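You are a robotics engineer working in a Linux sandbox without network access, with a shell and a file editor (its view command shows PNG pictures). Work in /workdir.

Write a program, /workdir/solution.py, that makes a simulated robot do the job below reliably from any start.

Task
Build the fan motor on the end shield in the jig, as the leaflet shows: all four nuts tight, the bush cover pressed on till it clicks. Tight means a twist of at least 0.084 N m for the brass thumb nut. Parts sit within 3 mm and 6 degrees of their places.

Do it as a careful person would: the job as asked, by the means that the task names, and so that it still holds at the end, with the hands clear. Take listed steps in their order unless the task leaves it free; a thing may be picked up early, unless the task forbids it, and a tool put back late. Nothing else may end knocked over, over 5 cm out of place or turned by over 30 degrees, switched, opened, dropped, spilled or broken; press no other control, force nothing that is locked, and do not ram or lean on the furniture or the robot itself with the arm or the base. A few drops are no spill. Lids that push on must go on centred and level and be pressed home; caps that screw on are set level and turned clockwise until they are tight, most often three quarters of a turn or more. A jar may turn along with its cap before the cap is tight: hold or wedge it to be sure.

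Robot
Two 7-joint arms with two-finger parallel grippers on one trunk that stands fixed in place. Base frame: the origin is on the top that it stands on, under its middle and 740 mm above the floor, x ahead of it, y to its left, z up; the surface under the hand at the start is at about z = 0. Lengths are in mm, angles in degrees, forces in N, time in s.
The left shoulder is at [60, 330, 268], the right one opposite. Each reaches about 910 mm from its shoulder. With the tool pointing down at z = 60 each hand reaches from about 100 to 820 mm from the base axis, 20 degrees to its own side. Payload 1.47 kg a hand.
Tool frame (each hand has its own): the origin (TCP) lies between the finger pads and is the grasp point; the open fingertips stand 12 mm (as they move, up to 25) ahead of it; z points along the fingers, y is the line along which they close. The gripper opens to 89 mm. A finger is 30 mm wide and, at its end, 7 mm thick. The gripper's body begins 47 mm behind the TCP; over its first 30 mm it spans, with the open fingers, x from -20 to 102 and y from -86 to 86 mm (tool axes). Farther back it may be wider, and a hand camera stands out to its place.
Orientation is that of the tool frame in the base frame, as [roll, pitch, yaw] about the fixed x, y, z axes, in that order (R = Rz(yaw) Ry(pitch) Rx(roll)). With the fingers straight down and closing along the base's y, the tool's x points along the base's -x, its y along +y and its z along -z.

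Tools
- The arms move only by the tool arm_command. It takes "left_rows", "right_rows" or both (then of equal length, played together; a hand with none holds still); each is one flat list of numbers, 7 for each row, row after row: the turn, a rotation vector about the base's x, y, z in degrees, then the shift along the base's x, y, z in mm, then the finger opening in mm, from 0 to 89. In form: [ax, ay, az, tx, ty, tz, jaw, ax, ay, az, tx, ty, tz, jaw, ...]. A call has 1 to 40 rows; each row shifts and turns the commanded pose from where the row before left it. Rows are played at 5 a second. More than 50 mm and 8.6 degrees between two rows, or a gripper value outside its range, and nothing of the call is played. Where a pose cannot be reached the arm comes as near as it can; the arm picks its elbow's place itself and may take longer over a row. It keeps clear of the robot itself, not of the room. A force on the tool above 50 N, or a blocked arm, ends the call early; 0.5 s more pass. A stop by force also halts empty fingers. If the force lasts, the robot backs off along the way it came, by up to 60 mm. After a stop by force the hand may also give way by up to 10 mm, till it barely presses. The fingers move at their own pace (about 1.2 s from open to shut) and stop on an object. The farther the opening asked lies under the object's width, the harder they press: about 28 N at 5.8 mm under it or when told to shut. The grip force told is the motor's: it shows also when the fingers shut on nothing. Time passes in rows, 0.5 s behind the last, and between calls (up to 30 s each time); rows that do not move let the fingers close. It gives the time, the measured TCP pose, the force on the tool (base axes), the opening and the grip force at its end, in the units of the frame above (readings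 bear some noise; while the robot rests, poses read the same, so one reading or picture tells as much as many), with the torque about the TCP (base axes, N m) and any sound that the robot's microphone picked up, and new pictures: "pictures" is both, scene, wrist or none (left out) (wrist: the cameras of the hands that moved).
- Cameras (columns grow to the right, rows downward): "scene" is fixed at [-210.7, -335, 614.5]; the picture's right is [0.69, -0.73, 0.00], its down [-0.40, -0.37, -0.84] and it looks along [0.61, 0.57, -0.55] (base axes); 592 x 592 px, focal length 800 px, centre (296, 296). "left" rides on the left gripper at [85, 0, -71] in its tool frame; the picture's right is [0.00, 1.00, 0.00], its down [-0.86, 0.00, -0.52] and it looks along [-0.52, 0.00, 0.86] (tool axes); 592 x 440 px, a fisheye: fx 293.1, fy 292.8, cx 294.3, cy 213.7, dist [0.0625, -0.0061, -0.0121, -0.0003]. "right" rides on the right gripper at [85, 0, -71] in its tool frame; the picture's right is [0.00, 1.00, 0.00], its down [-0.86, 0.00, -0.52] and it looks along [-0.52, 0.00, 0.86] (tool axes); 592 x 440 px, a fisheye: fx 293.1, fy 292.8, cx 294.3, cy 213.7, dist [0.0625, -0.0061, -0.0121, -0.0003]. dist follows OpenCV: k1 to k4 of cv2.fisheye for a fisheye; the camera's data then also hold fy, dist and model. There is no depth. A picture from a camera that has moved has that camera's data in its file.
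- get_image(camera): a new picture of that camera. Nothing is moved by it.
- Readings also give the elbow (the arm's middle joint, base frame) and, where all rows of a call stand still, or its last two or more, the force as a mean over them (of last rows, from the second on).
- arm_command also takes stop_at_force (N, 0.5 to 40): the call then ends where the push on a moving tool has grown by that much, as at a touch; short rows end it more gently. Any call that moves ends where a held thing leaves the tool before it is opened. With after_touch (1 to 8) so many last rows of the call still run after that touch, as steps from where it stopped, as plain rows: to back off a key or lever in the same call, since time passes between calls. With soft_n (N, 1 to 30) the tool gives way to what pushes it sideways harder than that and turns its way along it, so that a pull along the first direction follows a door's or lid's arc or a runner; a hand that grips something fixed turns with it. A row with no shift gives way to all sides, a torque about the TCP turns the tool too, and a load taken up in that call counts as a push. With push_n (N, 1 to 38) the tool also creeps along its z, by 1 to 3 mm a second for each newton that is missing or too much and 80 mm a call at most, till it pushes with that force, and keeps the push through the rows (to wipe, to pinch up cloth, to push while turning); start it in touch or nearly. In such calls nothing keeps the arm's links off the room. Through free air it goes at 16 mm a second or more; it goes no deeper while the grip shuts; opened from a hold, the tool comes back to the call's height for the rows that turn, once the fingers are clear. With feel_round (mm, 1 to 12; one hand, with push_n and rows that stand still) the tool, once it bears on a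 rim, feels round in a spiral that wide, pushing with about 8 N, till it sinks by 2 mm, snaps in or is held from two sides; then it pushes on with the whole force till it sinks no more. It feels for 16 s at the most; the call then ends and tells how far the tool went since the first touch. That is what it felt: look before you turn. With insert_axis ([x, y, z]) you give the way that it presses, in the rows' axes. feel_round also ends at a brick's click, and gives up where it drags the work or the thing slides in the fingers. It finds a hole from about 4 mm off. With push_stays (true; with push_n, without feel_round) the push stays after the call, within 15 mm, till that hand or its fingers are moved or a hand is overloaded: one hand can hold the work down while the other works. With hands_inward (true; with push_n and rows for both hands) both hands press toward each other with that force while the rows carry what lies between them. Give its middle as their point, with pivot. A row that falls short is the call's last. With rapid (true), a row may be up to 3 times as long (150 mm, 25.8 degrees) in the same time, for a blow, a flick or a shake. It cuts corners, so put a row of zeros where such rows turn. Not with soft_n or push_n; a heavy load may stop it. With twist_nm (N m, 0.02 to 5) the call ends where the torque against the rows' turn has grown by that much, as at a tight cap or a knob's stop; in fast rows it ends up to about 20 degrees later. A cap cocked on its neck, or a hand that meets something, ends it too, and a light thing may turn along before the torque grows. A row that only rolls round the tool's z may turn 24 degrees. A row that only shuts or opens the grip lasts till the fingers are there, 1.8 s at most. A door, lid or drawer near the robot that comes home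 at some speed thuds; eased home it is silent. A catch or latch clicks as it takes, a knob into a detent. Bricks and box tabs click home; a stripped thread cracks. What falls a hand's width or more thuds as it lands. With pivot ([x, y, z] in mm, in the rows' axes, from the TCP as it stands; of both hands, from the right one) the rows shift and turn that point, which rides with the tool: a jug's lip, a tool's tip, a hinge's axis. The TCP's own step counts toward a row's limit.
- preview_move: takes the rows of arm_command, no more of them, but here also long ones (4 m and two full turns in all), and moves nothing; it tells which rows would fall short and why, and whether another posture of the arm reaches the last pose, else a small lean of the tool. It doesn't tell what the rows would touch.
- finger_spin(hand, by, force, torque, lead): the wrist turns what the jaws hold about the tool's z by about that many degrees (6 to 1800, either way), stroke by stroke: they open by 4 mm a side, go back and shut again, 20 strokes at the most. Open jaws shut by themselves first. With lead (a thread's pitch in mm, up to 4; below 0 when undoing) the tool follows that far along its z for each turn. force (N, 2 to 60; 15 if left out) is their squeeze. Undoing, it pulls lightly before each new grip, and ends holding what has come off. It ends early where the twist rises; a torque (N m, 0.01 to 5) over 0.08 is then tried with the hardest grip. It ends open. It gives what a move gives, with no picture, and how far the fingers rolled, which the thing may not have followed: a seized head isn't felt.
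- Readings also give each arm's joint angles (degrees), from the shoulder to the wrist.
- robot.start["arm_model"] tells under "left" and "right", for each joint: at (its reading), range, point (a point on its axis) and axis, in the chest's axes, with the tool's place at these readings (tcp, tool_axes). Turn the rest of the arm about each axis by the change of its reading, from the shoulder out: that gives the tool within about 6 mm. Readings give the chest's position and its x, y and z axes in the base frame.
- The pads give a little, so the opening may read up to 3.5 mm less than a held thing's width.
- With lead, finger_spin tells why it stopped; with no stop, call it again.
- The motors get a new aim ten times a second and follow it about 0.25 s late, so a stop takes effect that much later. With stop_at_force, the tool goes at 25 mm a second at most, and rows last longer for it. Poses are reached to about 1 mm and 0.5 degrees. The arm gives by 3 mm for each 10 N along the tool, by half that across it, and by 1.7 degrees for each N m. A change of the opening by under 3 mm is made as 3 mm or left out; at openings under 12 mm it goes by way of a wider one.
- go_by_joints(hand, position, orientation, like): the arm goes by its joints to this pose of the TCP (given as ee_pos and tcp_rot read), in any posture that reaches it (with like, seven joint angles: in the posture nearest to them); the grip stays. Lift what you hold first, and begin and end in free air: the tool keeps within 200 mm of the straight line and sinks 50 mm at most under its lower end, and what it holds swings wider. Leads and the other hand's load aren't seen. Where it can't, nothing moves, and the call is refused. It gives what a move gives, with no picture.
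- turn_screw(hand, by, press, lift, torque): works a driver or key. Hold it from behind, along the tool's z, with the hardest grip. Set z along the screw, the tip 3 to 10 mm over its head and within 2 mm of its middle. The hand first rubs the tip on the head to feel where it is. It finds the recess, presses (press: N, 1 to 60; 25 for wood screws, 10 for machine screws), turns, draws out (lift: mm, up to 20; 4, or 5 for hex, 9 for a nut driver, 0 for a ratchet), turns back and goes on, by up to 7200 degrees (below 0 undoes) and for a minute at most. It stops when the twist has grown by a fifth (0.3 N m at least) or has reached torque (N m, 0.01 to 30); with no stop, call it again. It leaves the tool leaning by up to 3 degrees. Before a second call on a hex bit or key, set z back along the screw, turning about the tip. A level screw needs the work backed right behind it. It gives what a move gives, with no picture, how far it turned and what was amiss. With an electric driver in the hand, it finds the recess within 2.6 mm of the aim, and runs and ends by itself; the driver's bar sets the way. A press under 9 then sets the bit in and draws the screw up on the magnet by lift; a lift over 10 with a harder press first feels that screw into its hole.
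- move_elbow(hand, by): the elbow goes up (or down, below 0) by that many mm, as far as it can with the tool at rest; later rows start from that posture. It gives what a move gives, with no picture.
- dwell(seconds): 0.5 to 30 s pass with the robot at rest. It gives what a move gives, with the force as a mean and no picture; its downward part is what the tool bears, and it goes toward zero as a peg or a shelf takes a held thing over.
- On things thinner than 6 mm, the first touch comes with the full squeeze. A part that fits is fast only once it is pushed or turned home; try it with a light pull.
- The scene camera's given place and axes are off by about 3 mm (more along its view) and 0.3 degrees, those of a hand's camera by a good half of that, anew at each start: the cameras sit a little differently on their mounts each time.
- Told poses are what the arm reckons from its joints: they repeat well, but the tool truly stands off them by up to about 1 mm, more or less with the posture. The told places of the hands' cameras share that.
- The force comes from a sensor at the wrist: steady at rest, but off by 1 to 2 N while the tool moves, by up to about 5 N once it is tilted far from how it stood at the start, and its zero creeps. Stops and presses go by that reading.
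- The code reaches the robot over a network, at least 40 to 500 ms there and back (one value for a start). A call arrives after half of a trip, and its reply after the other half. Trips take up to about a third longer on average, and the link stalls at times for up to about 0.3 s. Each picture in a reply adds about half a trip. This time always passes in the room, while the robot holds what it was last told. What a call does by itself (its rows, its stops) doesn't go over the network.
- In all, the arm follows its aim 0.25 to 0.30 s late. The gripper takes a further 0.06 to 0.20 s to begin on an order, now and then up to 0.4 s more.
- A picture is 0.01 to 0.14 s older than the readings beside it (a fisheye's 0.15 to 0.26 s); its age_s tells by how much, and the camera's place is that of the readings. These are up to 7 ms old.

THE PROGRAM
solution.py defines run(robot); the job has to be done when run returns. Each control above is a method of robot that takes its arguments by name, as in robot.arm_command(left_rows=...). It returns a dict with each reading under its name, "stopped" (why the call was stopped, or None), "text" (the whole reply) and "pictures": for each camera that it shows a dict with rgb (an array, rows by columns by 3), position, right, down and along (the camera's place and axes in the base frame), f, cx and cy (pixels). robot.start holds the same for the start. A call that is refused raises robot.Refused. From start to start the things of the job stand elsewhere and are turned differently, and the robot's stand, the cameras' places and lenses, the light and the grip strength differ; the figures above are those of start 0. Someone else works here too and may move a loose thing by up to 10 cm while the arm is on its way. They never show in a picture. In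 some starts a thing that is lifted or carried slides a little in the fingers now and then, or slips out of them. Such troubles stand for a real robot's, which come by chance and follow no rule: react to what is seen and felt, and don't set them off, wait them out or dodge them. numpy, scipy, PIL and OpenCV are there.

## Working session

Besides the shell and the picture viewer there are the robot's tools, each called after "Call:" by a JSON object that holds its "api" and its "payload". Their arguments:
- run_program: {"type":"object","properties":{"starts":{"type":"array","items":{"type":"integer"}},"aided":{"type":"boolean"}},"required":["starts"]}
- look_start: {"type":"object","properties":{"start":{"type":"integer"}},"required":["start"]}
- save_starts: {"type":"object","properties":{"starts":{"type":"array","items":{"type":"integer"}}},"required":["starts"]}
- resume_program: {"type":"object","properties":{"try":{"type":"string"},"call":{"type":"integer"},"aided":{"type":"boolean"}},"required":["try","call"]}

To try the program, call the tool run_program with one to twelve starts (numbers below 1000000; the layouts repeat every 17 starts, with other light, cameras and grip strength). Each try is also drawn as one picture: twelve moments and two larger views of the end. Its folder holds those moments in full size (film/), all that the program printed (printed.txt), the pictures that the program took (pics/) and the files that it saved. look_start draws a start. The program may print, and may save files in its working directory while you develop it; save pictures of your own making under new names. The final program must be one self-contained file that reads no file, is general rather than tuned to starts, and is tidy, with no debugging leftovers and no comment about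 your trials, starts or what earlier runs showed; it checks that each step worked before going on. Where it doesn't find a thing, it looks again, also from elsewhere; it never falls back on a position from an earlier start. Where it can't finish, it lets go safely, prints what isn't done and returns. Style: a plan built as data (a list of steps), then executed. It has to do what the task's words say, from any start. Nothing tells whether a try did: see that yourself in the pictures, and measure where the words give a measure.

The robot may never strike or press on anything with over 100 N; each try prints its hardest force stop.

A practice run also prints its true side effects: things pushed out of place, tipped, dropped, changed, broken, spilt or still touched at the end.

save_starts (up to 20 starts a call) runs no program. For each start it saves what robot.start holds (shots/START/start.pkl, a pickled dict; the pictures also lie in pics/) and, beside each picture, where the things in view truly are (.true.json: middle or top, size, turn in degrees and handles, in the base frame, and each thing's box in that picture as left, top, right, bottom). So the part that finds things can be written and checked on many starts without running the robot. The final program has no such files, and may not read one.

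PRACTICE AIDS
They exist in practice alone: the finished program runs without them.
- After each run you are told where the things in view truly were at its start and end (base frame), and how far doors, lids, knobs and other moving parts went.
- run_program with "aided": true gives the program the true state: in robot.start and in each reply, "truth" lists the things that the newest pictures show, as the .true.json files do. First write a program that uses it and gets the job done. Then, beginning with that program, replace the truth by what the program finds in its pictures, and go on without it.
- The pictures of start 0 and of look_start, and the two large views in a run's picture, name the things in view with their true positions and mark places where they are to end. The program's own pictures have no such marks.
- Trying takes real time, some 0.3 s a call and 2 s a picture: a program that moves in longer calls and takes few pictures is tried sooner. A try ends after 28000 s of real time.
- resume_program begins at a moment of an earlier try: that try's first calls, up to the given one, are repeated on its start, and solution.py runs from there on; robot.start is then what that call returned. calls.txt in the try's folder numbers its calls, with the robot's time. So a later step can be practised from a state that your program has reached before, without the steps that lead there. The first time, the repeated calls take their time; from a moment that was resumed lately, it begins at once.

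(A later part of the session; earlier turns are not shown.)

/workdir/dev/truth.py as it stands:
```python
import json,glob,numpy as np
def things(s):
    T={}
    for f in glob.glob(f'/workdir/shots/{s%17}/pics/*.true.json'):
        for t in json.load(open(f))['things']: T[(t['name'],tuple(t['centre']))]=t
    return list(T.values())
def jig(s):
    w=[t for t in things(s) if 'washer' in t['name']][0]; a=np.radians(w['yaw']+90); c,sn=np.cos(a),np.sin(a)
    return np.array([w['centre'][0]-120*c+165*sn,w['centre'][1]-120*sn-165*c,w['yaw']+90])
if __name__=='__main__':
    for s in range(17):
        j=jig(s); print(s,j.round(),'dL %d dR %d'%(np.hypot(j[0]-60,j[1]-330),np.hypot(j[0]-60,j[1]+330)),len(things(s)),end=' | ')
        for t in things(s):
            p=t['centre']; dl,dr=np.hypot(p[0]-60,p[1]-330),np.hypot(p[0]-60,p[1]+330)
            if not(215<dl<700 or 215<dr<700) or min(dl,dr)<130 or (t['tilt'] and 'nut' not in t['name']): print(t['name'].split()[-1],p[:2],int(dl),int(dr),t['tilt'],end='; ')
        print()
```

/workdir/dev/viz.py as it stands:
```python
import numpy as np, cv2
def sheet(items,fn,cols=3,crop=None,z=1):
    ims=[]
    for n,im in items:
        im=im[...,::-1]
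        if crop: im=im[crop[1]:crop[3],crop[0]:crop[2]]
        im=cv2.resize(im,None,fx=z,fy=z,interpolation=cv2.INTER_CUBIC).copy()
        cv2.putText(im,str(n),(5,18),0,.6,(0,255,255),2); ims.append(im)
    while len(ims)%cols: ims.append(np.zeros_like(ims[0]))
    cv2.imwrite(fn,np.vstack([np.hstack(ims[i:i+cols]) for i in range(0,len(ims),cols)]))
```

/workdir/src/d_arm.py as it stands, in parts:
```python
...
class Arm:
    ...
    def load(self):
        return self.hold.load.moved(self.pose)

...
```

View /workdir/runs/017_start15/film.png

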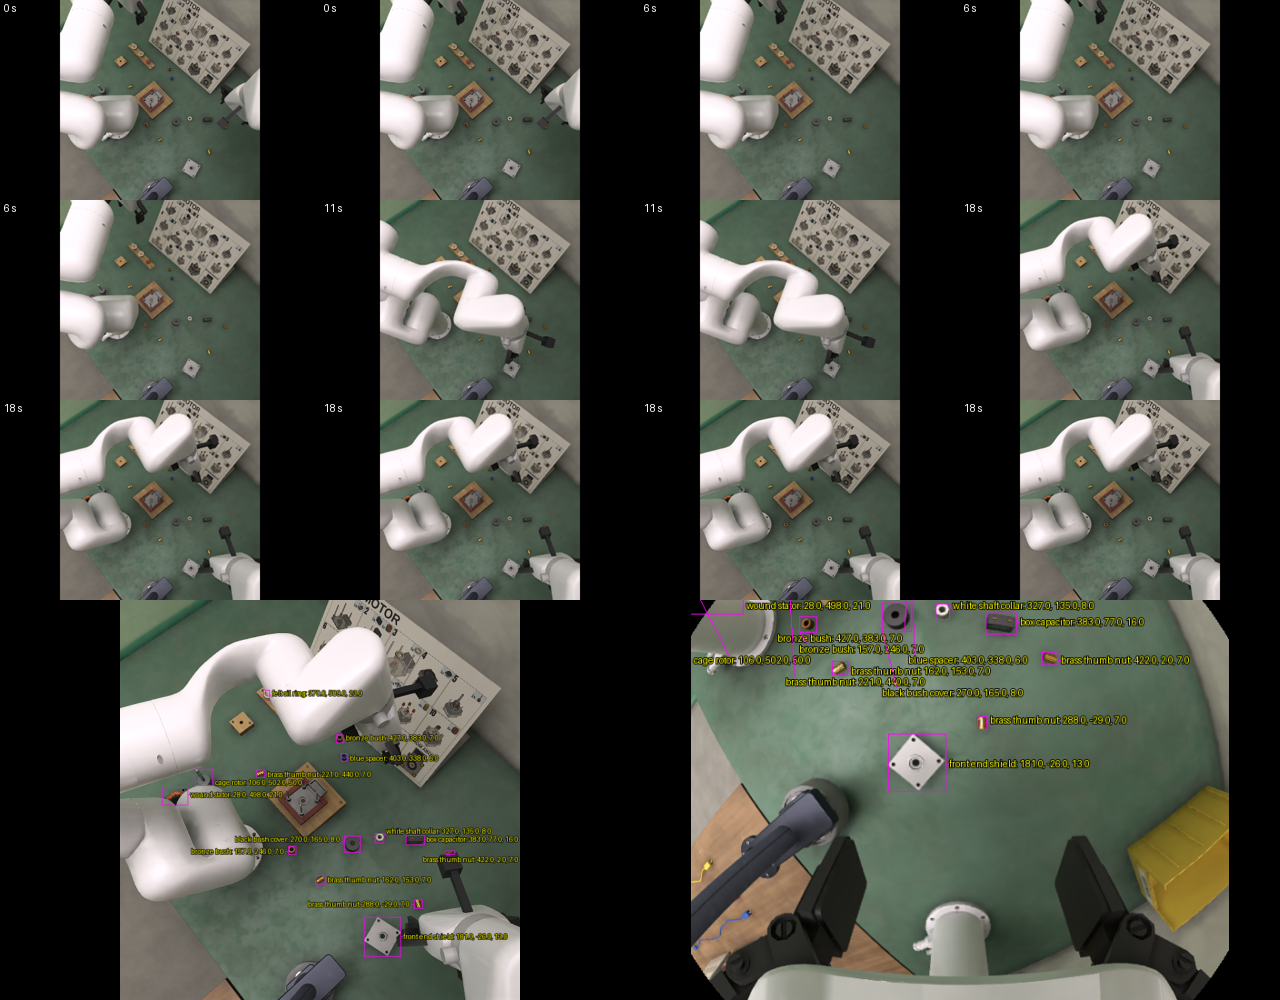

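```bash
cd /workdir; cat runs/017_start15/log.txt | cut -c1-400; cat runs/017_start15/printed.txt; python3 - <<'E'
import pickle,glob,numpy as np
for s in range(17):
    d=pickle.load(open(f'shots/{s}/start.pkl','rb'))
    p=d['pictures']['scene']; print(s, np.round(p['position']), np.round(p['along'],2), d['right_elbow'], d['right_ee_pos'])
E
ls runs/017_start15 runs/017_start15/pics runs/017_start15/film
```

```text
  . 1 1s r 2r j88 [390.6  29.4 344.3] F [ 0.3 -0.3 -0.4] w 88.7 0.1 e5/-1
  . 2 5s r go_by_joints [ 320.8 -259.7  339.9] F [ 0.2 -0.3  0. ] w 88.7 0.0 e0/2
  . 3 6s l 1r j88 [343.9 511.9 374.1] F [-0.1  0.  -0.1] w 88.7 0.1 e13/-39
  . 4 9s l go_by_joints [320.7 259.6 339.7] F [-0.3  0.1 -0.3] w 88.7 0.0 e1/-4
  . 5 11s l go_by_joints [224.4  43.5 299.5] F [-0.3 -0.3 -0.8] w 88.7 0.0 e1/-6
  . 6 12s l 2r j88 picture=wrist [224.9  44.3 300.1] F [-0.1  0.2 -0.4] w 88.7 0.1 e1/-5
  . 7 14s l go_by_joints [378.7 245.3 299.8] F [ 0.   0.1 -0.6] w 88.7 0.1 e0/1
  . 8 16s l 2r j88 picture=wrist [378.6 244.6 299.8] F [ 0.   0.1 -0.5] w 88.7 0.1 e0/-0
  . 9 18s r go_by_joints [233.2 -51.8 299.7] F [-0.1 -0.4  0. ] w 88.7 0.0 e2/9 the right forearm leant on something, up to 77 N stopped (right hand): the arm was blocked (forearm on something outside); the commanded pose is now the measured one
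 TROUBLE survey the right arm was stopped: stopped (right hand): the arm was blocked (forearm on something outside); the commanded pose is now the measured one
END t 18 real 13
Stopped: the right arm was stopped: stopped (right hand): the arm was blocked (forearm on something outside); the commanded pose is now the measured one. Not fitted: capacitor, bush, felt ring, stator, rotor, spacer, washer, front shield, nut, nut, nut, nut, bush, felt ring, cover, collar.
0 [-211. -335.  614.] [ 0.61  0.57 -0.55] [140.0, -273.0, 549.2] [463.5, 5.8, 288.7]
1 [-104.   -4.  782.] [ 0.36 -0.03 -0.93] [155.0, -486.1, 503.2] [549.2, -329.5, 215.6]
2 [-140. -310.  899.] [ 0.45  0.4  -0.8 ] [71.1, -317.1, 565.0] [389.8, -33.2, 319.0]
3 [  -5.   25. 1024.] [ 0.29  0.2  -0.94] [139.1, -274.0, 549.8] [462.5, 3.9, 300.1]
4 [-408.   17.  660.] [ 0.77  0.17 -0.61] [65.9, -329.9, 566.1] [388.0, -50.3, 342.0]
5 [-473.  -27.  495.] [ 0.87  0.27 -0.41] [147.0, -262.1, 544.0] [461.9, 24.8, 322.4]
6 [ -44.  -39. 1063.] [ 0.29  0.1  -0.95] [35.8, -400.0, 555.9] [368.7, -131.8, 303.1]
7 [-96.  13. 790.] [ 0.47  0.09 -0.88] [153.9, -248.0, 538.1] [460.2, 47.9, 263.1]
8 [-279. -231.  526.] [ 0.78  0.42 -0.47] [214.2, -280.9, 517.9] [550.3, -19.2, 282.2]
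9 [ -83.   -4. 1020.] [ 0.34  0.01 -0.94] [87.1, -430.0, 546.8] [428.2, -175.0, 269.4]
10 [  16.  183. 1119.] [ 0.12 -0.02 -0.99] [138.9, -272.0, 548.9] [462.6, 6.2, 324.3]
11 [ 227.  363. 1044.] [ 0.08 -0.1  -0.99] [150.0, -255.9, 541.8] [462.3, 26.4, 358.2]
12 [ -24.   53. 1054.] [ 0.29  0.02 -0.96] [127.1, -284.9, 554.1] [462.3, -21.4, 329.0]
13 [ -42. -428.  933.] [ 0.34  0.45 -0.83] [49.9, -499.1, 513.1] [391.3, -247.7, 313.5]
14 [  51.  235. 1049.] [ 0.3   0.02 -0.95] [115.1, -267.0, 553.8] [386.5, 63.0, 295.2]
15 [ 67.  49. 998.] [ 0.21  0.23 -0.95] [103.0, -284.1, 559.0] [390.7, 29.8, 281.3]
16 [  10.   95. 1034.] [ 0.25  0.04 -0.97] [136.0, -278.9, 551.0] [462.6, -3.9, 305.0]
runs/017_start15:
calls.txt
film
film.png
log.txt
meta.pkl
pics
printed.txt
solution.py

runs/017_start15/film:
00_0s.png
01_0s.png
02_6s.png
03_6s.png
04_6s.png
05_11s.png
06_11s.png
07_18s.png
08_18s.png
09_18s.png
10_18s.png
11_18s.png

runs/017_start15/pics:
000_left.json
000_left.png
000_right.json
000_right.png
000_scene.json
000_scene.png
008_left.json
008_left.png
010_left.json
010_left.png
```

```bash
cd /workdir; grep -l "outside" runs/*/log.txt; grep -h "outside" runs/01[4-7]*/log.txt | cut -c1-330 | head -30
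```

```text
runs/008_start0/log.txt
runs/016_start15/log.txt
runs/016_start52/log.txt
runs/016_start56/log.txt
runs/016_start65/log.txt
runs/017_start15/log.txt
  . 412 838s r 28r j25 [ 349.4 -128.   194.9] F [0.1 0.  0.6] w 24.8 0.0 e135/-109 the right forearm leant on something, up to 38 N stops so far: 1 stopped in row 19 (right hand): the arm was blocked (forearm on something outside); the commanded pose is now the measured one
 TROUBLE fit the right arm was stopped: stopped in row 19 (right hand): the arm was blocked (forearm on something outside); the commanded pose is now the measured one
  . 415 842s r 11r j25 [ 363.  -189.   224.4] F [ 0.2 -0.1  0.2] w 24.8 0.1 e156/-64 the right forearm leant on something, up to 44 N hardest press of base, trunk or arm so far: 44 N stops so far: 2 stopped in row 4 (right hand): the arm was blocked (forearm on something outside); the commanded pose is now the measured one
 TROUBLE fit the right arm was stopped: stopped in row 4 (right hand): the arm was blocked (forearm on something outside); the commanded pose is now the measured one
  . 417 843s r 9r j25 [ 364.7 -206.5  233.1] F [ 0.4 -0.1  0. ] w 24.8 0.0 e154/-76 the right forearm leant on something, up to 30 N hardest press of base, trunk or arm so far: 44 N stops so far: 3 stopped in row 3 (right hand): the arm was blocked (forearm on something outside); the commanded pose is now the measured one
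 TROUBLE fit the right arm was stopped: stopped in row 3 (right hand): the arm was blocked (forearm on something outside); the commanded pose is now the measured one
  . 419 845s r 8r j25 [ 364.7 -210.2  233.5] F [ 0.1 -0.2  0.3] w 24.8 0.1 e157/-66 the right forearm leant on something, up to 41 N hardest press of base, trunk or arm so far: 44 N stops so far: 4 stopped in row 2 (right hand): the arm was blocked (forearm on something outside); the commanded pose is now the measured one
 TROUBLE fit the right arm was stopped: stopped in row 2 (right hand): the arm was blocked (forearm on something outside); the commanded pose is now the measured one
  . 421 847s r 8r j25 [ 365.5 -224.3  239.7] F [ 0.3 -0.5  0.3] w 24.8 0.0 e159/-64 the right forearm leant on something, up to 63 N hardest press of base, trunk or arm so far: 60 N stops so far: 5 stopped in row 2 (right hand): the arm was blocked (forearm on something outside); the commanded pose is now the measured one
 TROUBLE fit the right arm was stopped: stopped in row 2 (right hand): the arm was blocked (forearm on something outside); the commanded pose is now the measured one
  . 423 849s r 8r j25 [ 365.5 -238.4  247.1] F [ 0.4 -0.1  0.1] w 24.8 0.0 e157/-75 the right forearm leant on something, up to 27 N hardest press of base, trunk or arm so far: 60 N stops so far: 6 stopped in row 3 (right hand): the arm was blocked (forearm on something outside); the commanded pose is now the measured one
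 TROUBLE fit the right arm was stopped: stopped in row 3 (right hand): the arm was blocked (forearm on something outside); the commanded pose is now the measured one
  . 425 851s r 7r j25 [ 364.5 -242.8  247.7] F [ 0.4 -0.1  0.2] w 24.8 0.0 e160/-64 the right forearm leant on something, up to 55 N hardest press of base, trunk or arm so far: 60 N stops so far: 7 stopped in row 2 (right hand): the arm was blocked (forearm on something outside); the commanded pose is now the measured one
 TROUBLE fit the right arm was stopped: stopped in row 2 (right hand): the arm was blocked (forearm on something outside); the commanded pose is now the measured one
  . 427 854s r 7r j25 [ 364.1 -256.8  255. ] F [ 0.4 -0.2  0.3] w 24.8 0.0 e160/-65 the right forearm leant on something, up to 59 N hardest press of base, trunk or arm so far: 60 N stops so far: 8 stopped in row 3 (right hand): the arm was blocked (forearm on something outside); the commanded pose is now the measured one
 TROUBLE fit the right arm was stopped: stopped in row 3 (right hand): the arm was blocked (forearm on something outside); the commanded pose is now the measured one
  . 429 856s r 6r j25 [ 362.1 -272.4  262.1] F [ 0.1  0.  -0.2] w 24.8 0.1 e161/-67 the right forearm leant on something, up to 63 N hardest press of base, trunk or arm so far: 60 N stops so far: 9 stopped in row 3 (right hand): the arm was blocked (forearm on something outside); the commanded pose is now the measured one
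  . 520 1067s l 20r j25 [334.6 492.2  68.4] F [ 0.   0.3 -0.4] w 24.9 0.1 e101/185 the left forearm leant on something, up to 90 N hardest press of base, trunk or arm so far: 54 N stops so far: 1 stopped in row 20 (left hand): the arm was blocked (forearm on something outside); the commanded pose is now the measured one
 TROUBLE fit the left arm was stopped: stopped in row 20 (left hand): the arm was blocked (forearm on something outside); the commanded pose is now the measured one
  . 368 580s l 26r j0 [ 263.7 -107.4   74.6] F [ 0.2  0.1 -0.8] w 12.7 27.7 e71/238 the left forearm leant on something, up to 40 N stops so far: 1 stopped in row 26 (left hand): the arm was blocked (forearm on something outside); the commanded pose is now the measured one
 TROUBLE fit the left arm was stopped: stopped in row 26 (left hand): the arm was blocked (forearm on something outside); the commanded pose is now the measured one
  . 435 824s l 5r j0 stop_at=4 [ 127.2 -100.7   47. ] F [ 0.   0.4 -0.1] w 12.7 27.9 e66/262 the left forearm leant on something, up to 45 N hardest press of base, trunk or arm so far: 35 N stops so far: 2 stopped in row 5 (left hand): the arm was blocked (forearm on something outside); the commanded pose is now the measured one
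  . 338 549s r 14r j0 [170.3 132.8  58.6] F [ 1.  -1.2 -1. ] w 13.2 27.9 e63/-175 the right forearm leant on something, up to 74 N hardest press of base, trunk or arm so far: 73 N stops so far: 1 stopped in row 14 (right hand): the arm was blocked (forearm on something outside); the commanded pose is now the measured one
 TROUBLE fit the right arm was stopped: stopped in row 14 (right hand): the arm was blocked (forearm on something outside); the commanded pose is now the measured one
  . 9 18s r go_by_joints [233.2 -51.8 299.7] F [-0.1 -0.4  0. ] w 88.7 0.0 e2/9 the right forearm leant on something, up to 77 N stopped (right hand): the arm was blocked (forearm on something outside); the commanded pose is now the measured one
 TROUBLE survey the right arm was stopped: stopped (right hand): the arm was blocked (forearm on something outside); the commanded pose is now the measured one
```

```bash
cd /workdir; cat runs/017_start15/calls.txt | cut -c1-300; python3 - <<'E'
from PIL import Image
import glob
fs=['runs/017_start15/pics/000_scene.png','runs/017_start15/pics/000_right.png','runs/017_start15/pics/000_left.png','runs/017_start15/pics/008_left.png','runs/017_start15/pics/010_left.png','runs/017_start15/film/11_18s.png']
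ims=[Image.open(f).convert('RGB') for f in fs]
print([i.size for i in ims])
W=Image.new('RGB',(592*3,592*2))
for k,i in enumerate(ims): W.paste(i,((k%3)*592,(k//3)*592))
W.save('dev/a.png')
E
```

```text
1 1.1 s arm_command
2 4.7 s go_by_joints
3 5.7 s arm_command
4 9.4 s go_by_joints
5 11.3 s go_by_joints
6 12.4 s arm_command
7 14.4 s go_by_joints
8 15.6 s arm_command
9 17.8 s go_by_joints
[(592, 592), (592, 440), (592, 440), (592, 440), (592, 440), (640, 400)]
```

View /workdir/dev/a.png

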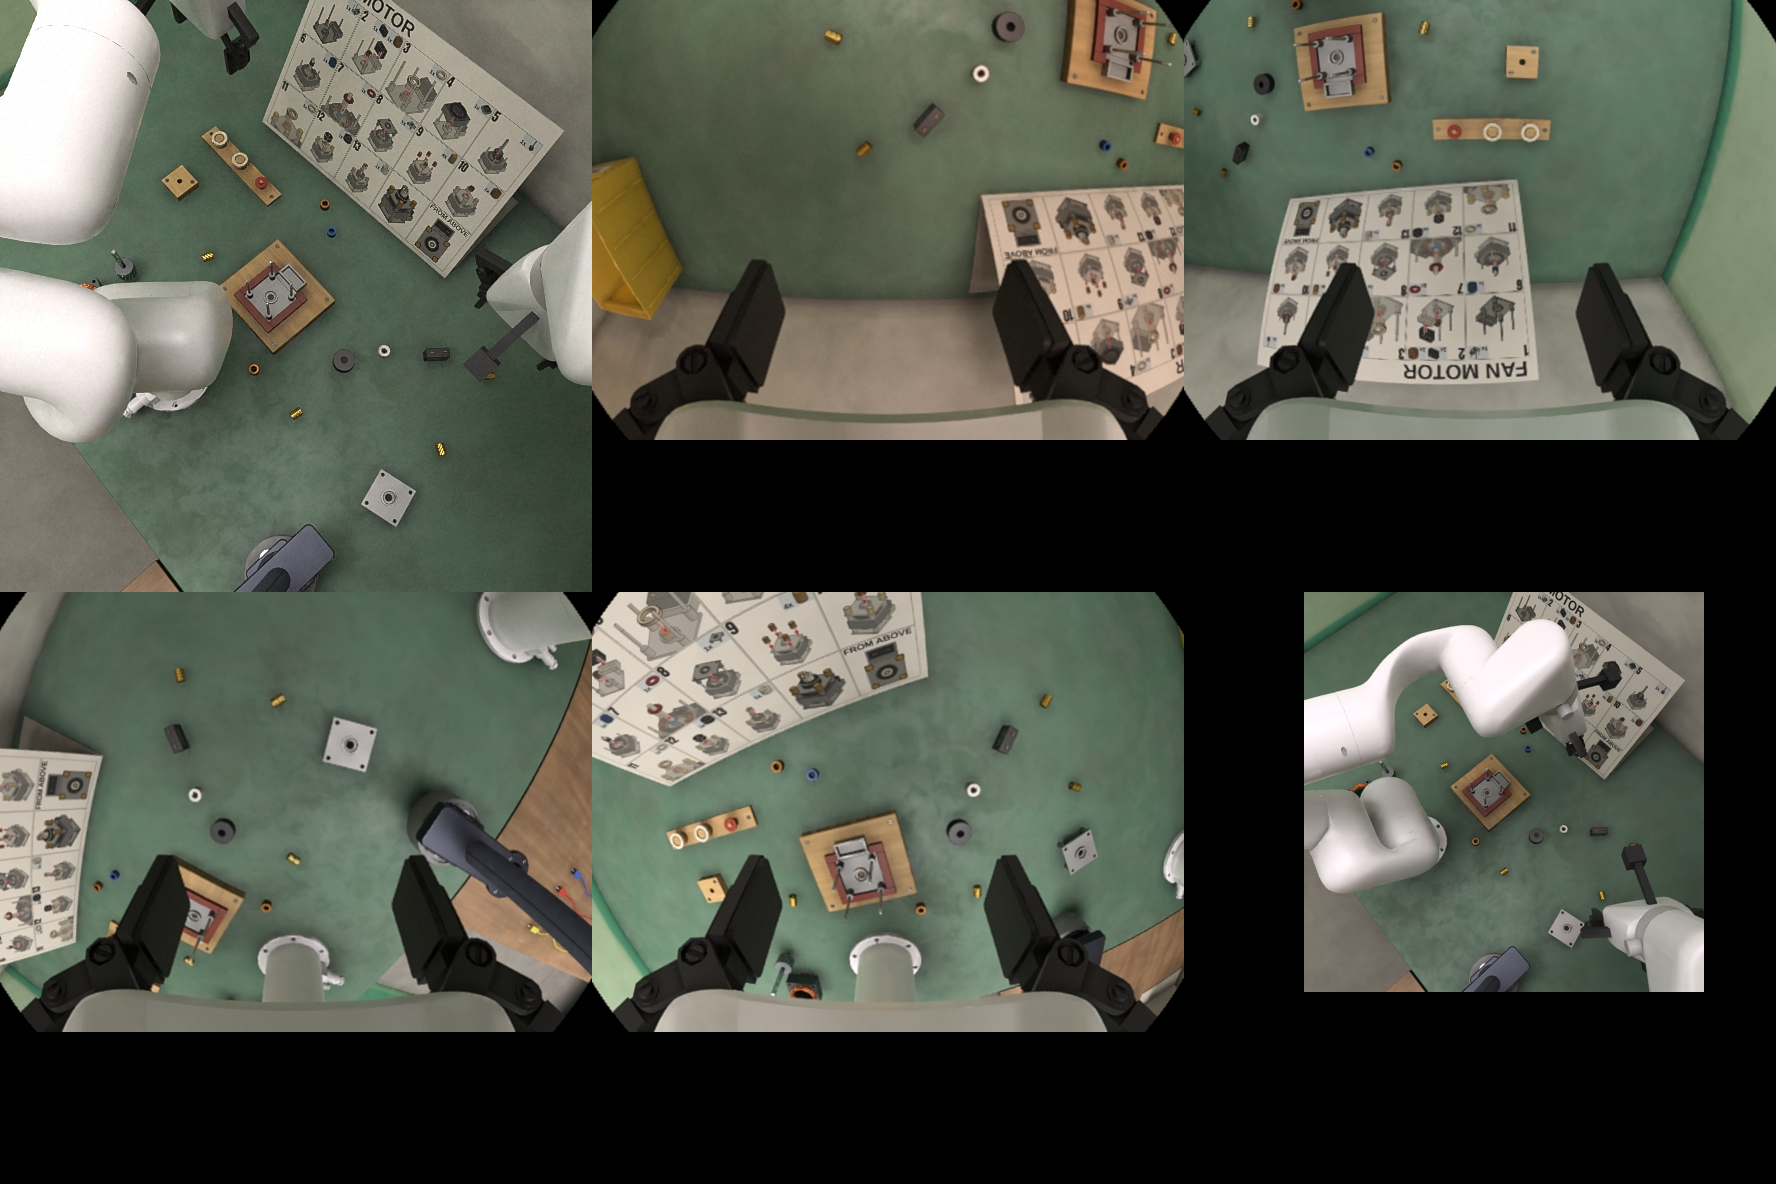

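```bash
cd /workdir; cat runs/017_start6/printed.txt; grep -n -E "^STEP|TROUBLE|SURVEY|TAKE" runs/017_start6/log.txt | cut -c1-200 | tail -32; grep preview runs/017_start6/log.txt | tail -22 | cut -c1-330
```

```text
Trying again: the nut is out of reach.
Trying again: the nut is out of reach.
Trying again: the nut is out of reach.
Trying again: the nut is out of reach.
Trying again: the nut is out of reach.
Trying again: the nut is out of reach.
Trying again: the nut is out of reach.
Stopped: the nut is out of reach. Not fitted: nut, bush, felt ring, cover, collar.
273: TAKE r use spacer@[202.6 183.2   6. ] ax[0.0, 0.0, 1.0] yaw0 [ 74. 533.  28. -14.  -0.] > [ 70. 417.  93.  19.   0.]
298:STEP 6 washer call 314 t 565 real 1188
311: TAKE l use washer@[319.9 228.7  21.5] ax[0.0, 0.0, 1.0] yaw-0 [-21. 279.  44. -24.  -0.] > [-62. 302. 101. -28.   0.]
333:STEP 7 front shield call 350 t 615 real 1285
339: TAKE l use front shield@[128.  -58.9  12.5] ax[0.0, 0.0, 1.0] yaw6 [-80. 395.  34.  86.  -0.] > [-62. 301.  98. -28.   0.]
361:STEP 8 nut call 376 t 662 real 1360
370: TAKE r use nut@[ 288.3 -162.9    6.3] ax[-0.1, 0.99, 0.0] yaw96 [ 38. 288.  27.  58.   0.] > [ 20. 440.  28.  92.  68.]
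380: TAKE r use nut@[ 244.6 -141.5    6.3] ax[-0.63, -0.78, 0.0] yaw-129 [ 46. 275.  27.   5.  -0.] > [ 20. 440.  28.  92.  68.]
411: TAKE r use nut@[ 467.5 -168.3    8.5] ax[-0.0, -0.0, 1.0] yaw112 [ 22. 438.  32.   0.   0.] > [ 72. 388. 116.  17.   0.]
438:STEP 9 nut call 459 t 920 real 2078
445: TAKE r use nut@[ 285.7 -158.3    6.3] ax[0.08, -1.0, 0.0] yaw-85 [  35.  278.   27. -121.    0.] > [ 20. 440.  28.  92.  68.]
474: TAKE r use nut@[ 466.6 -167.2    8.5] ax[-0.0, 0.0, 1.0] yaw112 [ 22. 438.  32.   1.   0.] > [ 68. 447. 116.  22.   0.]
504:STEP 10 nut call 529 t 1171 real 2813
511: TAKE r SHIFT nut@[146.3 190.8   6.3] ax[-0.81, 0.58, 0.0] yaw144 [  81.  529.   30. -116.  -20.] > [ 54. 445.  30.   0. -20.]
529: TAKE r use nut@[322.3  35.4   6.3] ax[0.58, 0.82, 0.0] yaw123 [ 54. 461.  27.   0.  -0.] > [ 20. 440.  28.  92.  68.]
560: TAKE r use nut@[ 465.9 -167.5    8.5] ax[-0.0, 0.0, 1.0] yaw112 [ 22. 437.  32.   0.   0.] > [ 74. 432. 116. -74.   0.]
586:STEP 11 nut call 619 t 1446 real 3663
598: TROUBLE fit the nut is out of reach
599:STEP 11 nut call 632 t 1456 real 3685
606: TROUBLE fit the nut is out of reach
607:STEP 11 nut call 639 t 1464 real 3701
608: TROUBLE fit the nut is out of reach
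609:STEP 11 nut call 639 t 1464 real 3702
610: TROUBLE fit the nut is out of reach
611:STEP 11 nut call 639 t 1464 real 3702
612: TROUBLE fit the nut is out of reach
613:STEP 11 nut call 639 t 1464 real 3702
614: TROUBLE fit the nut is out of reach
615:STEP 11 nut call 639 t 1464 real 3703
616: TROUBLE fit the nut is out of reach
617:STEP 11 nut call 639 t 1464 real 3703
618: TROUBLE fit the nut is out of reach
  . 114 preview l ["left hand would fall short: row 29, 30, 31, 32, 33, 34, 35, 36 (row 29: the arm would meet the robot's body; short by 3.0 mm and 0.0 degrees; no clear posture reaches the last pose from here)"]
  . 531 preview r ['right hand would fall short: row 9, 10, 11, 12, 13, 14, 15, 16, 17, 18, 19, 20, 21, 22, 23, 24 (row 9: the arm would meet the other arm; short by 9.0 mm and 6.0 degrees; another posture of the arm reaches the last pose)']
  . 620 preview r ["right hand would fall short: row 32 (row 32: the arm would meet the robot's body; short by 3.0 mm and 0.0 degrees; no clear posture reaches the last pose from here; it does with the tool turned by [-14.0, -3.0, 5.0] degrees about "]
  . 630 preview r ["right hand would fall short: row 32, 33, 34, 35, 36 (row 32: the arm would meet the robot's body; short by 4.0 mm and 0.0 degrees; no clear posture reaches the last pose from here; it does with the tool turned by [-10.0, -12.0, 0."]
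  . 631 preview r ["right hand would fall short: row 32, 33, 34, 35, 36 (row 32: the arm would meet the robot's body; short by 4.0 mm and 0.0 degrees; no clear posture reaches the last pose from here; it does with the tool turned by [-7.0, -9.0, 10.0"]
  . 632 preview r ["right hand would fall short: row 29, 30, 31, 32, 33, 34, 35, 36 (row 29: the arm would meet the robot's body; short by 4.0 mm and 0.0 degrees; no clear posture reaches the last pose from here)"]
  . 637 preview l ['left hand would fall short: row 12, 13, 14, 15, 16, 17, 18, 19, 21, 22, 23, 24, 25, 26, 27, 28, 29, 30, 31, 32, 33, 34, 35, 36 (row 12: the arm would meet the other arm; short by 23.0 mm and 0.0 degrees; no clear posture reaches t']
  . 638 preview l ["left hand would fall short: row 30, 31, 32, 33, 34, 35, 36 (row 30: the arm would meet the robot's body; short by 6.0 mm and 0.0 degrees; no clear posture reaches the last pose from here)"]
  . 639 preview l ['left hand would fall short: row 12, 13, 14, 15, 16, 17, 18, 19, 20, 21, 22, 23, 24, 25, 26, 27, 28, 29, 30, 31, 32, 33, 34, 35, 36 (row 12: the arm would meet the other arm; short by 43.0 mm and 1.0 degrees; no clear posture reach']
```

```bash
cd /workdir; cat dev/dry.py; cat dev/T.py | head -60
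```

```text
import sys; exec(open('/workdir/dev/T.py').read())
import kin; _m=pickle.load(open('/workdir/shots/0/start.pkl','rb'))['arm_model']; KIN={h:kin.Kin(_m[h]) for h in ('left','right')}
class Fake:
    Refused=OSError
    def __init__(s):
        s.P={'left':hand_pose((321,260,340),-15),'right':hand_pose((321,-260,340),15)}; s.w={'left':88,'right':88}; s.n=0; s.start=s.reply()
    def reply(s):
        o={'stopped':None,'text':''}
        for h,T in s.P.items():
            o[h+'_ee_pos']=T[:3,3]; o[h+'_tcp_rot']=Rotation.from_matrix(T[:3,:3]).as_euler('xyz',degrees=True); o[h+'_width']=s.w[h]; o[h+'_joint angles']=[0]*7; o[h+'_finger_force']=5; o[h+'_contact_force']=[0,0,0]; o[h+'_elbow']=np.array([60,330 if h=='left' else -330,500])
        return o
    def arm_command(s,left_rows=None,right_rows=None,**k):
        h='left' if left_rows else 'right'; R=np.reshape(left_rows or right_rows,(-1,7)); assert len(R)<=40
        for r in R:
            assert norm(r[:3])<8.6 and norm(r[3:6])<50
            T=s.P[h].copy(); T[:3,:3]=frame(turn=r[:3])[:3,:3]@T[:3,:3]; T[:3,3]+=r[3:6]; s.P[h]=T; s.n+=1
        s.w[h]=max(R[-1,6],s.held); return s.reply()
    held=0; hops=0; worst=(0,); lim=np.zeros(7); j6=(180,0); gap=(99,)
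    def go_by_joints(s,hand,position,orientation,like):
        T=frame(position,Rotation.from_euler('xyz',orientation,degrees=True).as_rotvec(degrees=True)); arm=s.job.arms[hand=='right']
        q0,q1=np.array(arm.posture(s.P[hand])),np.array(like); K=KIN[hand]; M=K.fk(q1)[0]
        if stride(M,T)>8: print('IK off',round(stride(M,T)),arm.stance(T).round(),q1.round())
        a,b=arm.stance(s.P[hand].copy()),arm.stance(T); A0=K.fk(q0)[0]
        for u in (.25,.5,.75):
            Q=K.fk(q0+(q1-q0)*u)[0]; N=arm.pose_at(*(a+(b-a)*u)); d=max(norm(apply(Q,p)-apply(N,p)) for p in [(0,0,25),(110,0,-80)])
            s.worst=max(s.worst,(round(d),a.round().tolist(),b.round().tolist()))
            for m in (0,3,6):
                if not s.job.bench.admits(Q,arm.width,m) or arm.hold and not s.job.bench.is_clear([arm.hold.load.moved(Q)],m): s.gap=min(s.gap,(m,a.round().tolist(),b.round().tolist())); break
        s.lim=np.maximum(s.lim,abs(q1)); s.j6=min(s.j6[0],q1[5]),max(s.j6[1],q1[5]); s.hops+=1; s.P[hand]=T; return s.reply()
    def preview_move(s,**k): return {'text':'ok'}
def dry(L):
    r=Fake(); job=r.job=Job(r); j=TR.jig(L); J=frame((*j[:2],0),(0,0,j[2]))
    b=job.bench=Bench(job.arms,J,leaflet_true(L),[s.part for s in PLAN])
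    b.loose+=[t for t in tthings(TR.things(L)) if not t.on_post]
    b.loose=[t.settled() if not t.on_post else t for t in b.loose]
    if b.missing(): print('missing',[p.name for p in b.missing()])
    for a in job.arms:
        a.home=next(p for p in [a.pose_at(az*a.side,260,340) for az in range(60,-46,-15)] if b.admits(p,88,40)); job.park(a)
    out=[f'L{L} homes %d %d'%tuple(a.stance(a.home)[0] for a in job.arms)]
    Arm.look=lambda s:None; b.inspect=lambda v,t:t; job.check_load=lambda a:None
    global hollowness
    hollowness=lambda v,n: FLIP and n.lying
    take=job.take
    def tk(t,m):
        r.held=m.hold.width; ok=take(t,m); g=m.arm.stance(m.grasp); e=m.arm.stance(m.release)
        if ok and (V or not(m.hold.useful and (t.upright or t.part is NUT))): out.append(f"{t.part.name[:5]} {m.arm.name[0]} {'use' if m.hold.useful else 'SHIFT'} {g.round().astype(int).tolist()}>{e.round().astype(int).tolist()}")
        return ok
    job.take=tk
    t0=time.process_time()
    for st in PLAN:
        try:
            if not any(t.part is st.part for t in b.loose): raise Trouble('none')
            m=job.fetch(st); a=m.arm
            job.travel(a,b.lookout(m.release,a.hold)); a.follow([raised(m.release,a.pose[2,3]-m.release[2,3]),m.release]); a.let_go(st.slack); b.build(st); job.withdraw(a)
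        except Trouble as e:
            out.append(f'!! {st.part.name}: {e}'); b.build(st)
            for a in job.arms: a.hold=None; r.P[a.name]=a.home; a.read(r.reply())
    print(('\n   ' if V else ' | ').join(out),'| cpu %.0f rows %d hops %d'%(time.process_time()-t0,r.n,r.hops),*(['\n     dev',r.worst,'gap',r.gap,'lim',r.lim.round(),np.round(r.j6)] if os.environ.get('K') else []),flush=True)
V=int(os.environ.get('V',0)); FLIP=bool(int(os.environ.get('FLIP',0)))
for L in map(int,sys.argv[1:]): dry(L)
import sys,pickle,glob,os,time; sys.path.insert(0,'/workdir/dev')
for f in sorted(glob.glob('/workdir/src/*.py')): exec(compile(open(f).read(),f,'exec'))
from viz import sheet
import truth as TR
np.set_printoptions(precision=2,suppress=True,linewidth=200)
NAMES={'bronze bush':BUSH,'wound stator':STATOR,'cage rotor':ROTOR,'blue spacer':SPACER,'front end shield':FRONT_SHIELD,'white shaft collar':COLLAR,'box capacitor':CAPACITOR,'brass thumb nut':NUT,'black bush cover':COVER,'felt oil ring':FELT,'red fibre washer':WASHER}
def true_pose(t):
    p=NAMES[t['name']]; h=t['size'][2]
    if t['tilt']>45: return frame(t['centre'],(0,0,t['yaw']+((90 if t['centre'][:2]==[404,268] else -90) if p is ROTOR else 0)))@frame(turn=(0,-90,0))@frame((0,0,-h/2))
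    return frame((*t['centre'][:2],t['foot_top_z'][0]),(0,0,t['yaw']+(90 if p is CAPACITOR else 0)))
def sets():
    for d in sorted(glob.glob('/workdir/runs/01[03]_start*')): yield int(d.split('start')[1]),pickle.load(open(d+'/P.pkl','rb'))
def mk(c,mount=None): return View(c,c['tool'],c['w'],CAMERA if mount is None else mount)
def overlay(v,bodies,size=300,pad=10,col=((0,255,255),(255,0,255)),blockers=()):
    uv=[v.project(p[v.shows(p,blockers)]) for p in (b.outline(v.eye)[0] for b in bodies)]; a=np.vstack(uv)
    if not len(a): return np.zeros((size,size,3),np.uint8)
    lo,hi=a.min(0)-pad,a.max(0)+pad; c=(lo+hi)/2; h=max(hi-lo)/2; k=size/(2*h); A=np.array([[k,0,-k*(c[0]-h)],[0,k,-k*(c[1]-h)]])
    im=cv2.warpAffine(v.rgb,A,(size,size),flags=cv2.INTER_CUBIC); im=(255*(np.clip(im,0,255)/255.)**.7).astype(np.uint8)
    for i,u in enumerate(uv):
        for p in u: cv2.circle(im,tuple(np.round((A@[*p,1])*16).astype(int)),10,col[i%len(col)],-1,cv2.LINE_AA,4)
    return im
def leaflet_true(s):
    for _,P in sets():
        if _%17!=s%17: continue
        for n,c in P.items():
            if n[0] in 'lrc':
                for t in c['truth']:
                    if 'leaflet' in t['name']: return frame((*t['centre'][:2],0),(0,0,t['yaw']+90))@frame((-96.5,0,0))
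def known_true(s,P):
    J=P['J']; K=[Body(ROBOT,np.eye(4)),Body(JIG+REAR_SHIELD+RACK+WALLS+BEYOND_BENCH,J)]
    K+=[Body(p.shape,J@frame((120,y,20))) for p,y in ((WASHER,165),(FELT,220),(FELT,275))]
    L=leaflet_true(s)
    return K+([Body(LEAFLET,L)] if L is not None else [Body(LEAFLET,J@frame((190,0,0)))])

def calibrated():
    if os.path.exists('/workdir/dev/cal.pkl'): C=pickle.load(open('/workdir/dev/cal.pkl','rb'))
    else:
        C={}
        for s,P in sets():
            for h in ('left','right'):
                vs=[mk(c) for n,c in P.items() if n[0]==h[0]]
                sh=np.median([-(inv(v.tool)@v.fit(Body(pad_shape(v.width),v.tool),(1.5,1.5,1.5,0,0,0),axes=v.tool)[0].pose)[:3,3] for v in vs],0)
                M=frame(sh)@CAMERA
                cs=[mk(c,M) for n,c in P.items() if n[0]=='c' and c['hand']==h and c['of']['name']=='jig']
                z=np.mean([v.fit(Body(JIG+REAR_SHIELD,P['J']),(2,2,2,0,0,1),[v.hand])[0].pose[2,3] for v in cs]) if cs else -.5
                C[s,h]=(M,z)
        pickle.dump(C,open('/workdir/dev/cal.pkl','wb'))
    for s,P in sets():
        V={}
        for n,c in P.items():
            if n[0] in 'lrc':
                M,z=C[s,c['hand']]; V[n]=View(c,raised(c['tool'],-z),c['w'],M); V[n].truth=[t for t in c['truth'] if t['name'] in NAMES]; V[n].of=c.get('of')
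        yield s,P,V
W=[CAPACITOR,BUSH,BUSH,STATOR,ROTOR,SPACER,FRONT_SHIELD,NUT,NUT,NUT,NUT,COVER,COLLAR]
LEAF={0:(225,-8,-3),1:(223,52,-2),2:(220,-20,0),3:(223,-4,-1),4:(177,-36,-6),5:(217,-32,4),6:(205,94,0),7:(216,59,-4),8:(235,12,0),9:(202,-4,-2),10:(226,-8,3),11:(225,-28,2),12:(235,-88,1),13:(210,-76,-2),14:(207,8,1),15:(222,56,4),16:(219,20,-2)}
def leaflet_true(s):
    j=TR.jig(s); l=LEAF[s%17]; return frame((*j[:2],0),(0,0,j[2]))@frame((*l[:2],0),(0,0,l[2]))
def tthings(ts): return [Thing(NAMES[t['name']].shape,true_pose(t),NAMES[t['name']]) for t in ts if t['name'] in NAMES]

import hashlib
```

```bash
cd /workdir; sed -n 586,620p runs/017_start6/log.txt | cut -c1-420; cat dev/plan.py; python3 dev/plan.py 6 3 15 2>&1 | tail -3
```

```text
STEP 11 nut call 619 t 1446 real 3663
  . 620 preview r ["right hand would fall short: row 32 (row 32: the arm would meet the robot's body; short by 3.0 mm and 0.0 degrees; no clear posture reaches the last pose from here; it does with the tool turned by [-14.0, -3.0, 5.0] degrees about "]
  . 623 1449s r 1r j29 [176.7  87.  169.6] F [-0.3  1.3  0.5] w 28.8 0.1 e36/11
  . 625 1451s r go_by_joints [254.2 -64.7 151.5] F [-0.3  1.9  0.7] w 28.8 0.0 e2/2
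  . 626 1452s r go_by_joints [ 248.7 -206.1  134. ] F [-0.6  1.6  0.9] w 28.8 0.0 e1/2
  . 627 1454s r go_by_joints [ 179.1 -303.4  115.5] F [-0.5  1.3  0.6] w 28.8 0.1 e-1/-2
  . 628 1455s r 2r j29 [ 179.5 -302.6   65.3] F [-0.6  1.7  1.2] w 28.8 0.0 e-1/1
  . 629 1456s r 2r j29 picture=wrist [ 179.5 -302.6   65.5] F [-0.7  1.7  1.2] w 28.8 0.0 e-1/0
 INSPECT nut@[ 166.4 -319.3    6.3] ax[-0.8, 0.61, 0.0] yaw143 -> nut@[ 165.6 -321.3    6.3] ax[-0.77, 0.64, 0.0] yaw140 score 0.54 TRUE [165.0, -322.0, 7.0] yaw 144.0 tilt 90 z [0.0, 13.0]
  . 630 preview r ["right hand would fall short: row 32, 33, 34, 35, 36 (row 32: the arm would meet the robot's body; short by 4.0 mm and 0.0 degrees; no clear posture reaches the last pose from here; it does with the tool turned by [-10.0, -12.0, 0."]
  . 631 preview r ["right hand would fall short: row 32, 33, 34, 35, 36 (row 32: the arm would meet the robot's body; short by 4.0 mm and 0.0 degrees; no clear posture reaches the last pose from here; it does with the tool turned by [-7.0, -9.0, 10.0"]
  . 632 preview r ["right hand would fall short: row 29, 30, 31, 32, 33, 34, 35, 36 (row 29: the arm would meet the robot's body; short by 4.0 mm and 0.0 degrees; no clear posture reaches the last pose from here)"]
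 TROUBLE fit the nut is out of reach
STEP 11 nut call 632 t 1456 real 3685
  . 634 1461s r go_by_joints [ 225.7 -363.1  156.8] F [-0.6  1.7  0.8] w 28.8 0.0 e-0/0
  . 635 1462s r go_by_joints [ 233.6 -455.5  248.9] F [-0.5  1.6  0.5] w 28.8 0.0 e-1/-5
  . 636 1464s r go_by_joints [ 189.7 -555.2  340.1] F [-0.4  1.9  0.4] w 28.8 0.1 e-1/-7
  . 637 preview l ['left hand would fall short: row 12, 13, 14, 15, 16, 17, 18, 19, 21, 22, 23, 24, 25, 26, 27, 28, 29, 30, 31, 32, 33, 34, 35, 36 (row 12: the arm would meet the other arm; short by 23.0 mm and 0.0 degrees; no clear posture reaches t']
  . 638 preview l ["left hand would fall short: row 30, 31, 32, 33, 34, 35, 36 (row 30: the arm would meet the robot's body; short by 6.0 mm and 0.0 degrees; no clear posture reaches the last pose from here)"]
  . 639 preview l ['left hand would fall short: row 12, 13, 14, 15, 16, 17, 18, 19, 20, 21, 22, 23, 24, 25, 26, 27, 28, 29, 30, 31, 32, 33, 34, 35, 36 (row 12: the arm would meet the other arm; short by 43.0 mm and 1.0 degrees; no clear posture reach']
 TROUBLE fit the nut is out of reach
STEP 11 nut call 639 t 1464 real 3701
 TROUBLE fit the nut is out of reach
STEP 11 nut call 639 t 1464 real 3702
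 TROUBLE fit the nut is out of reach
STEP 11 nut call 639 t 1464 real 3702
 TROUBLE fit the nut is out of reach
STEP 11 nut call 639 t 1464 real 3702
 TROUBLE fit the nut is out of reach
STEP 11 nut call 639 t 1464 real 3703
 TROUBLE fit the nut is out of reach
STEP 11 nut call 639 t 1464 real 3703
 TROUBLE fit the nut is out of reach
END t 1464 real 3703
import sys; exec(open('/workdir/dev/T.py').read())
ims=[]
for L in map(int,sys.argv[1:]):
    j=TR.jig(L); J=frame((*j[:2],0),(0,0,j[2])); b=Bench([],J,leaflet_true(L),[s.part for s in PLAN]); b.loose+=[t for t in tthings(TR.things(L)) if not t.on_post]
    im=np.full((700,1000,3),255,np.uint8); f=lambda p:(int(560-p[1]),int(580-p[0]))
    for B,c in [(x,(150,150,150)) for x in b.room]+[(b.motor,(0,0,200))]+[(t,(200,0,0)) for t in b.loose]:
        for p in B.points: cv2.circle(im,f(p),0,c,-1)
    for t in b.loose: cv2.putText(im,t.part.name[:4],f(t.middle+[12,-12,0]),0,.45,(0,100,0))
    ims.append((L,im))
sheet(ims,'/workdir/dev/a.png',2,z=.9)
```

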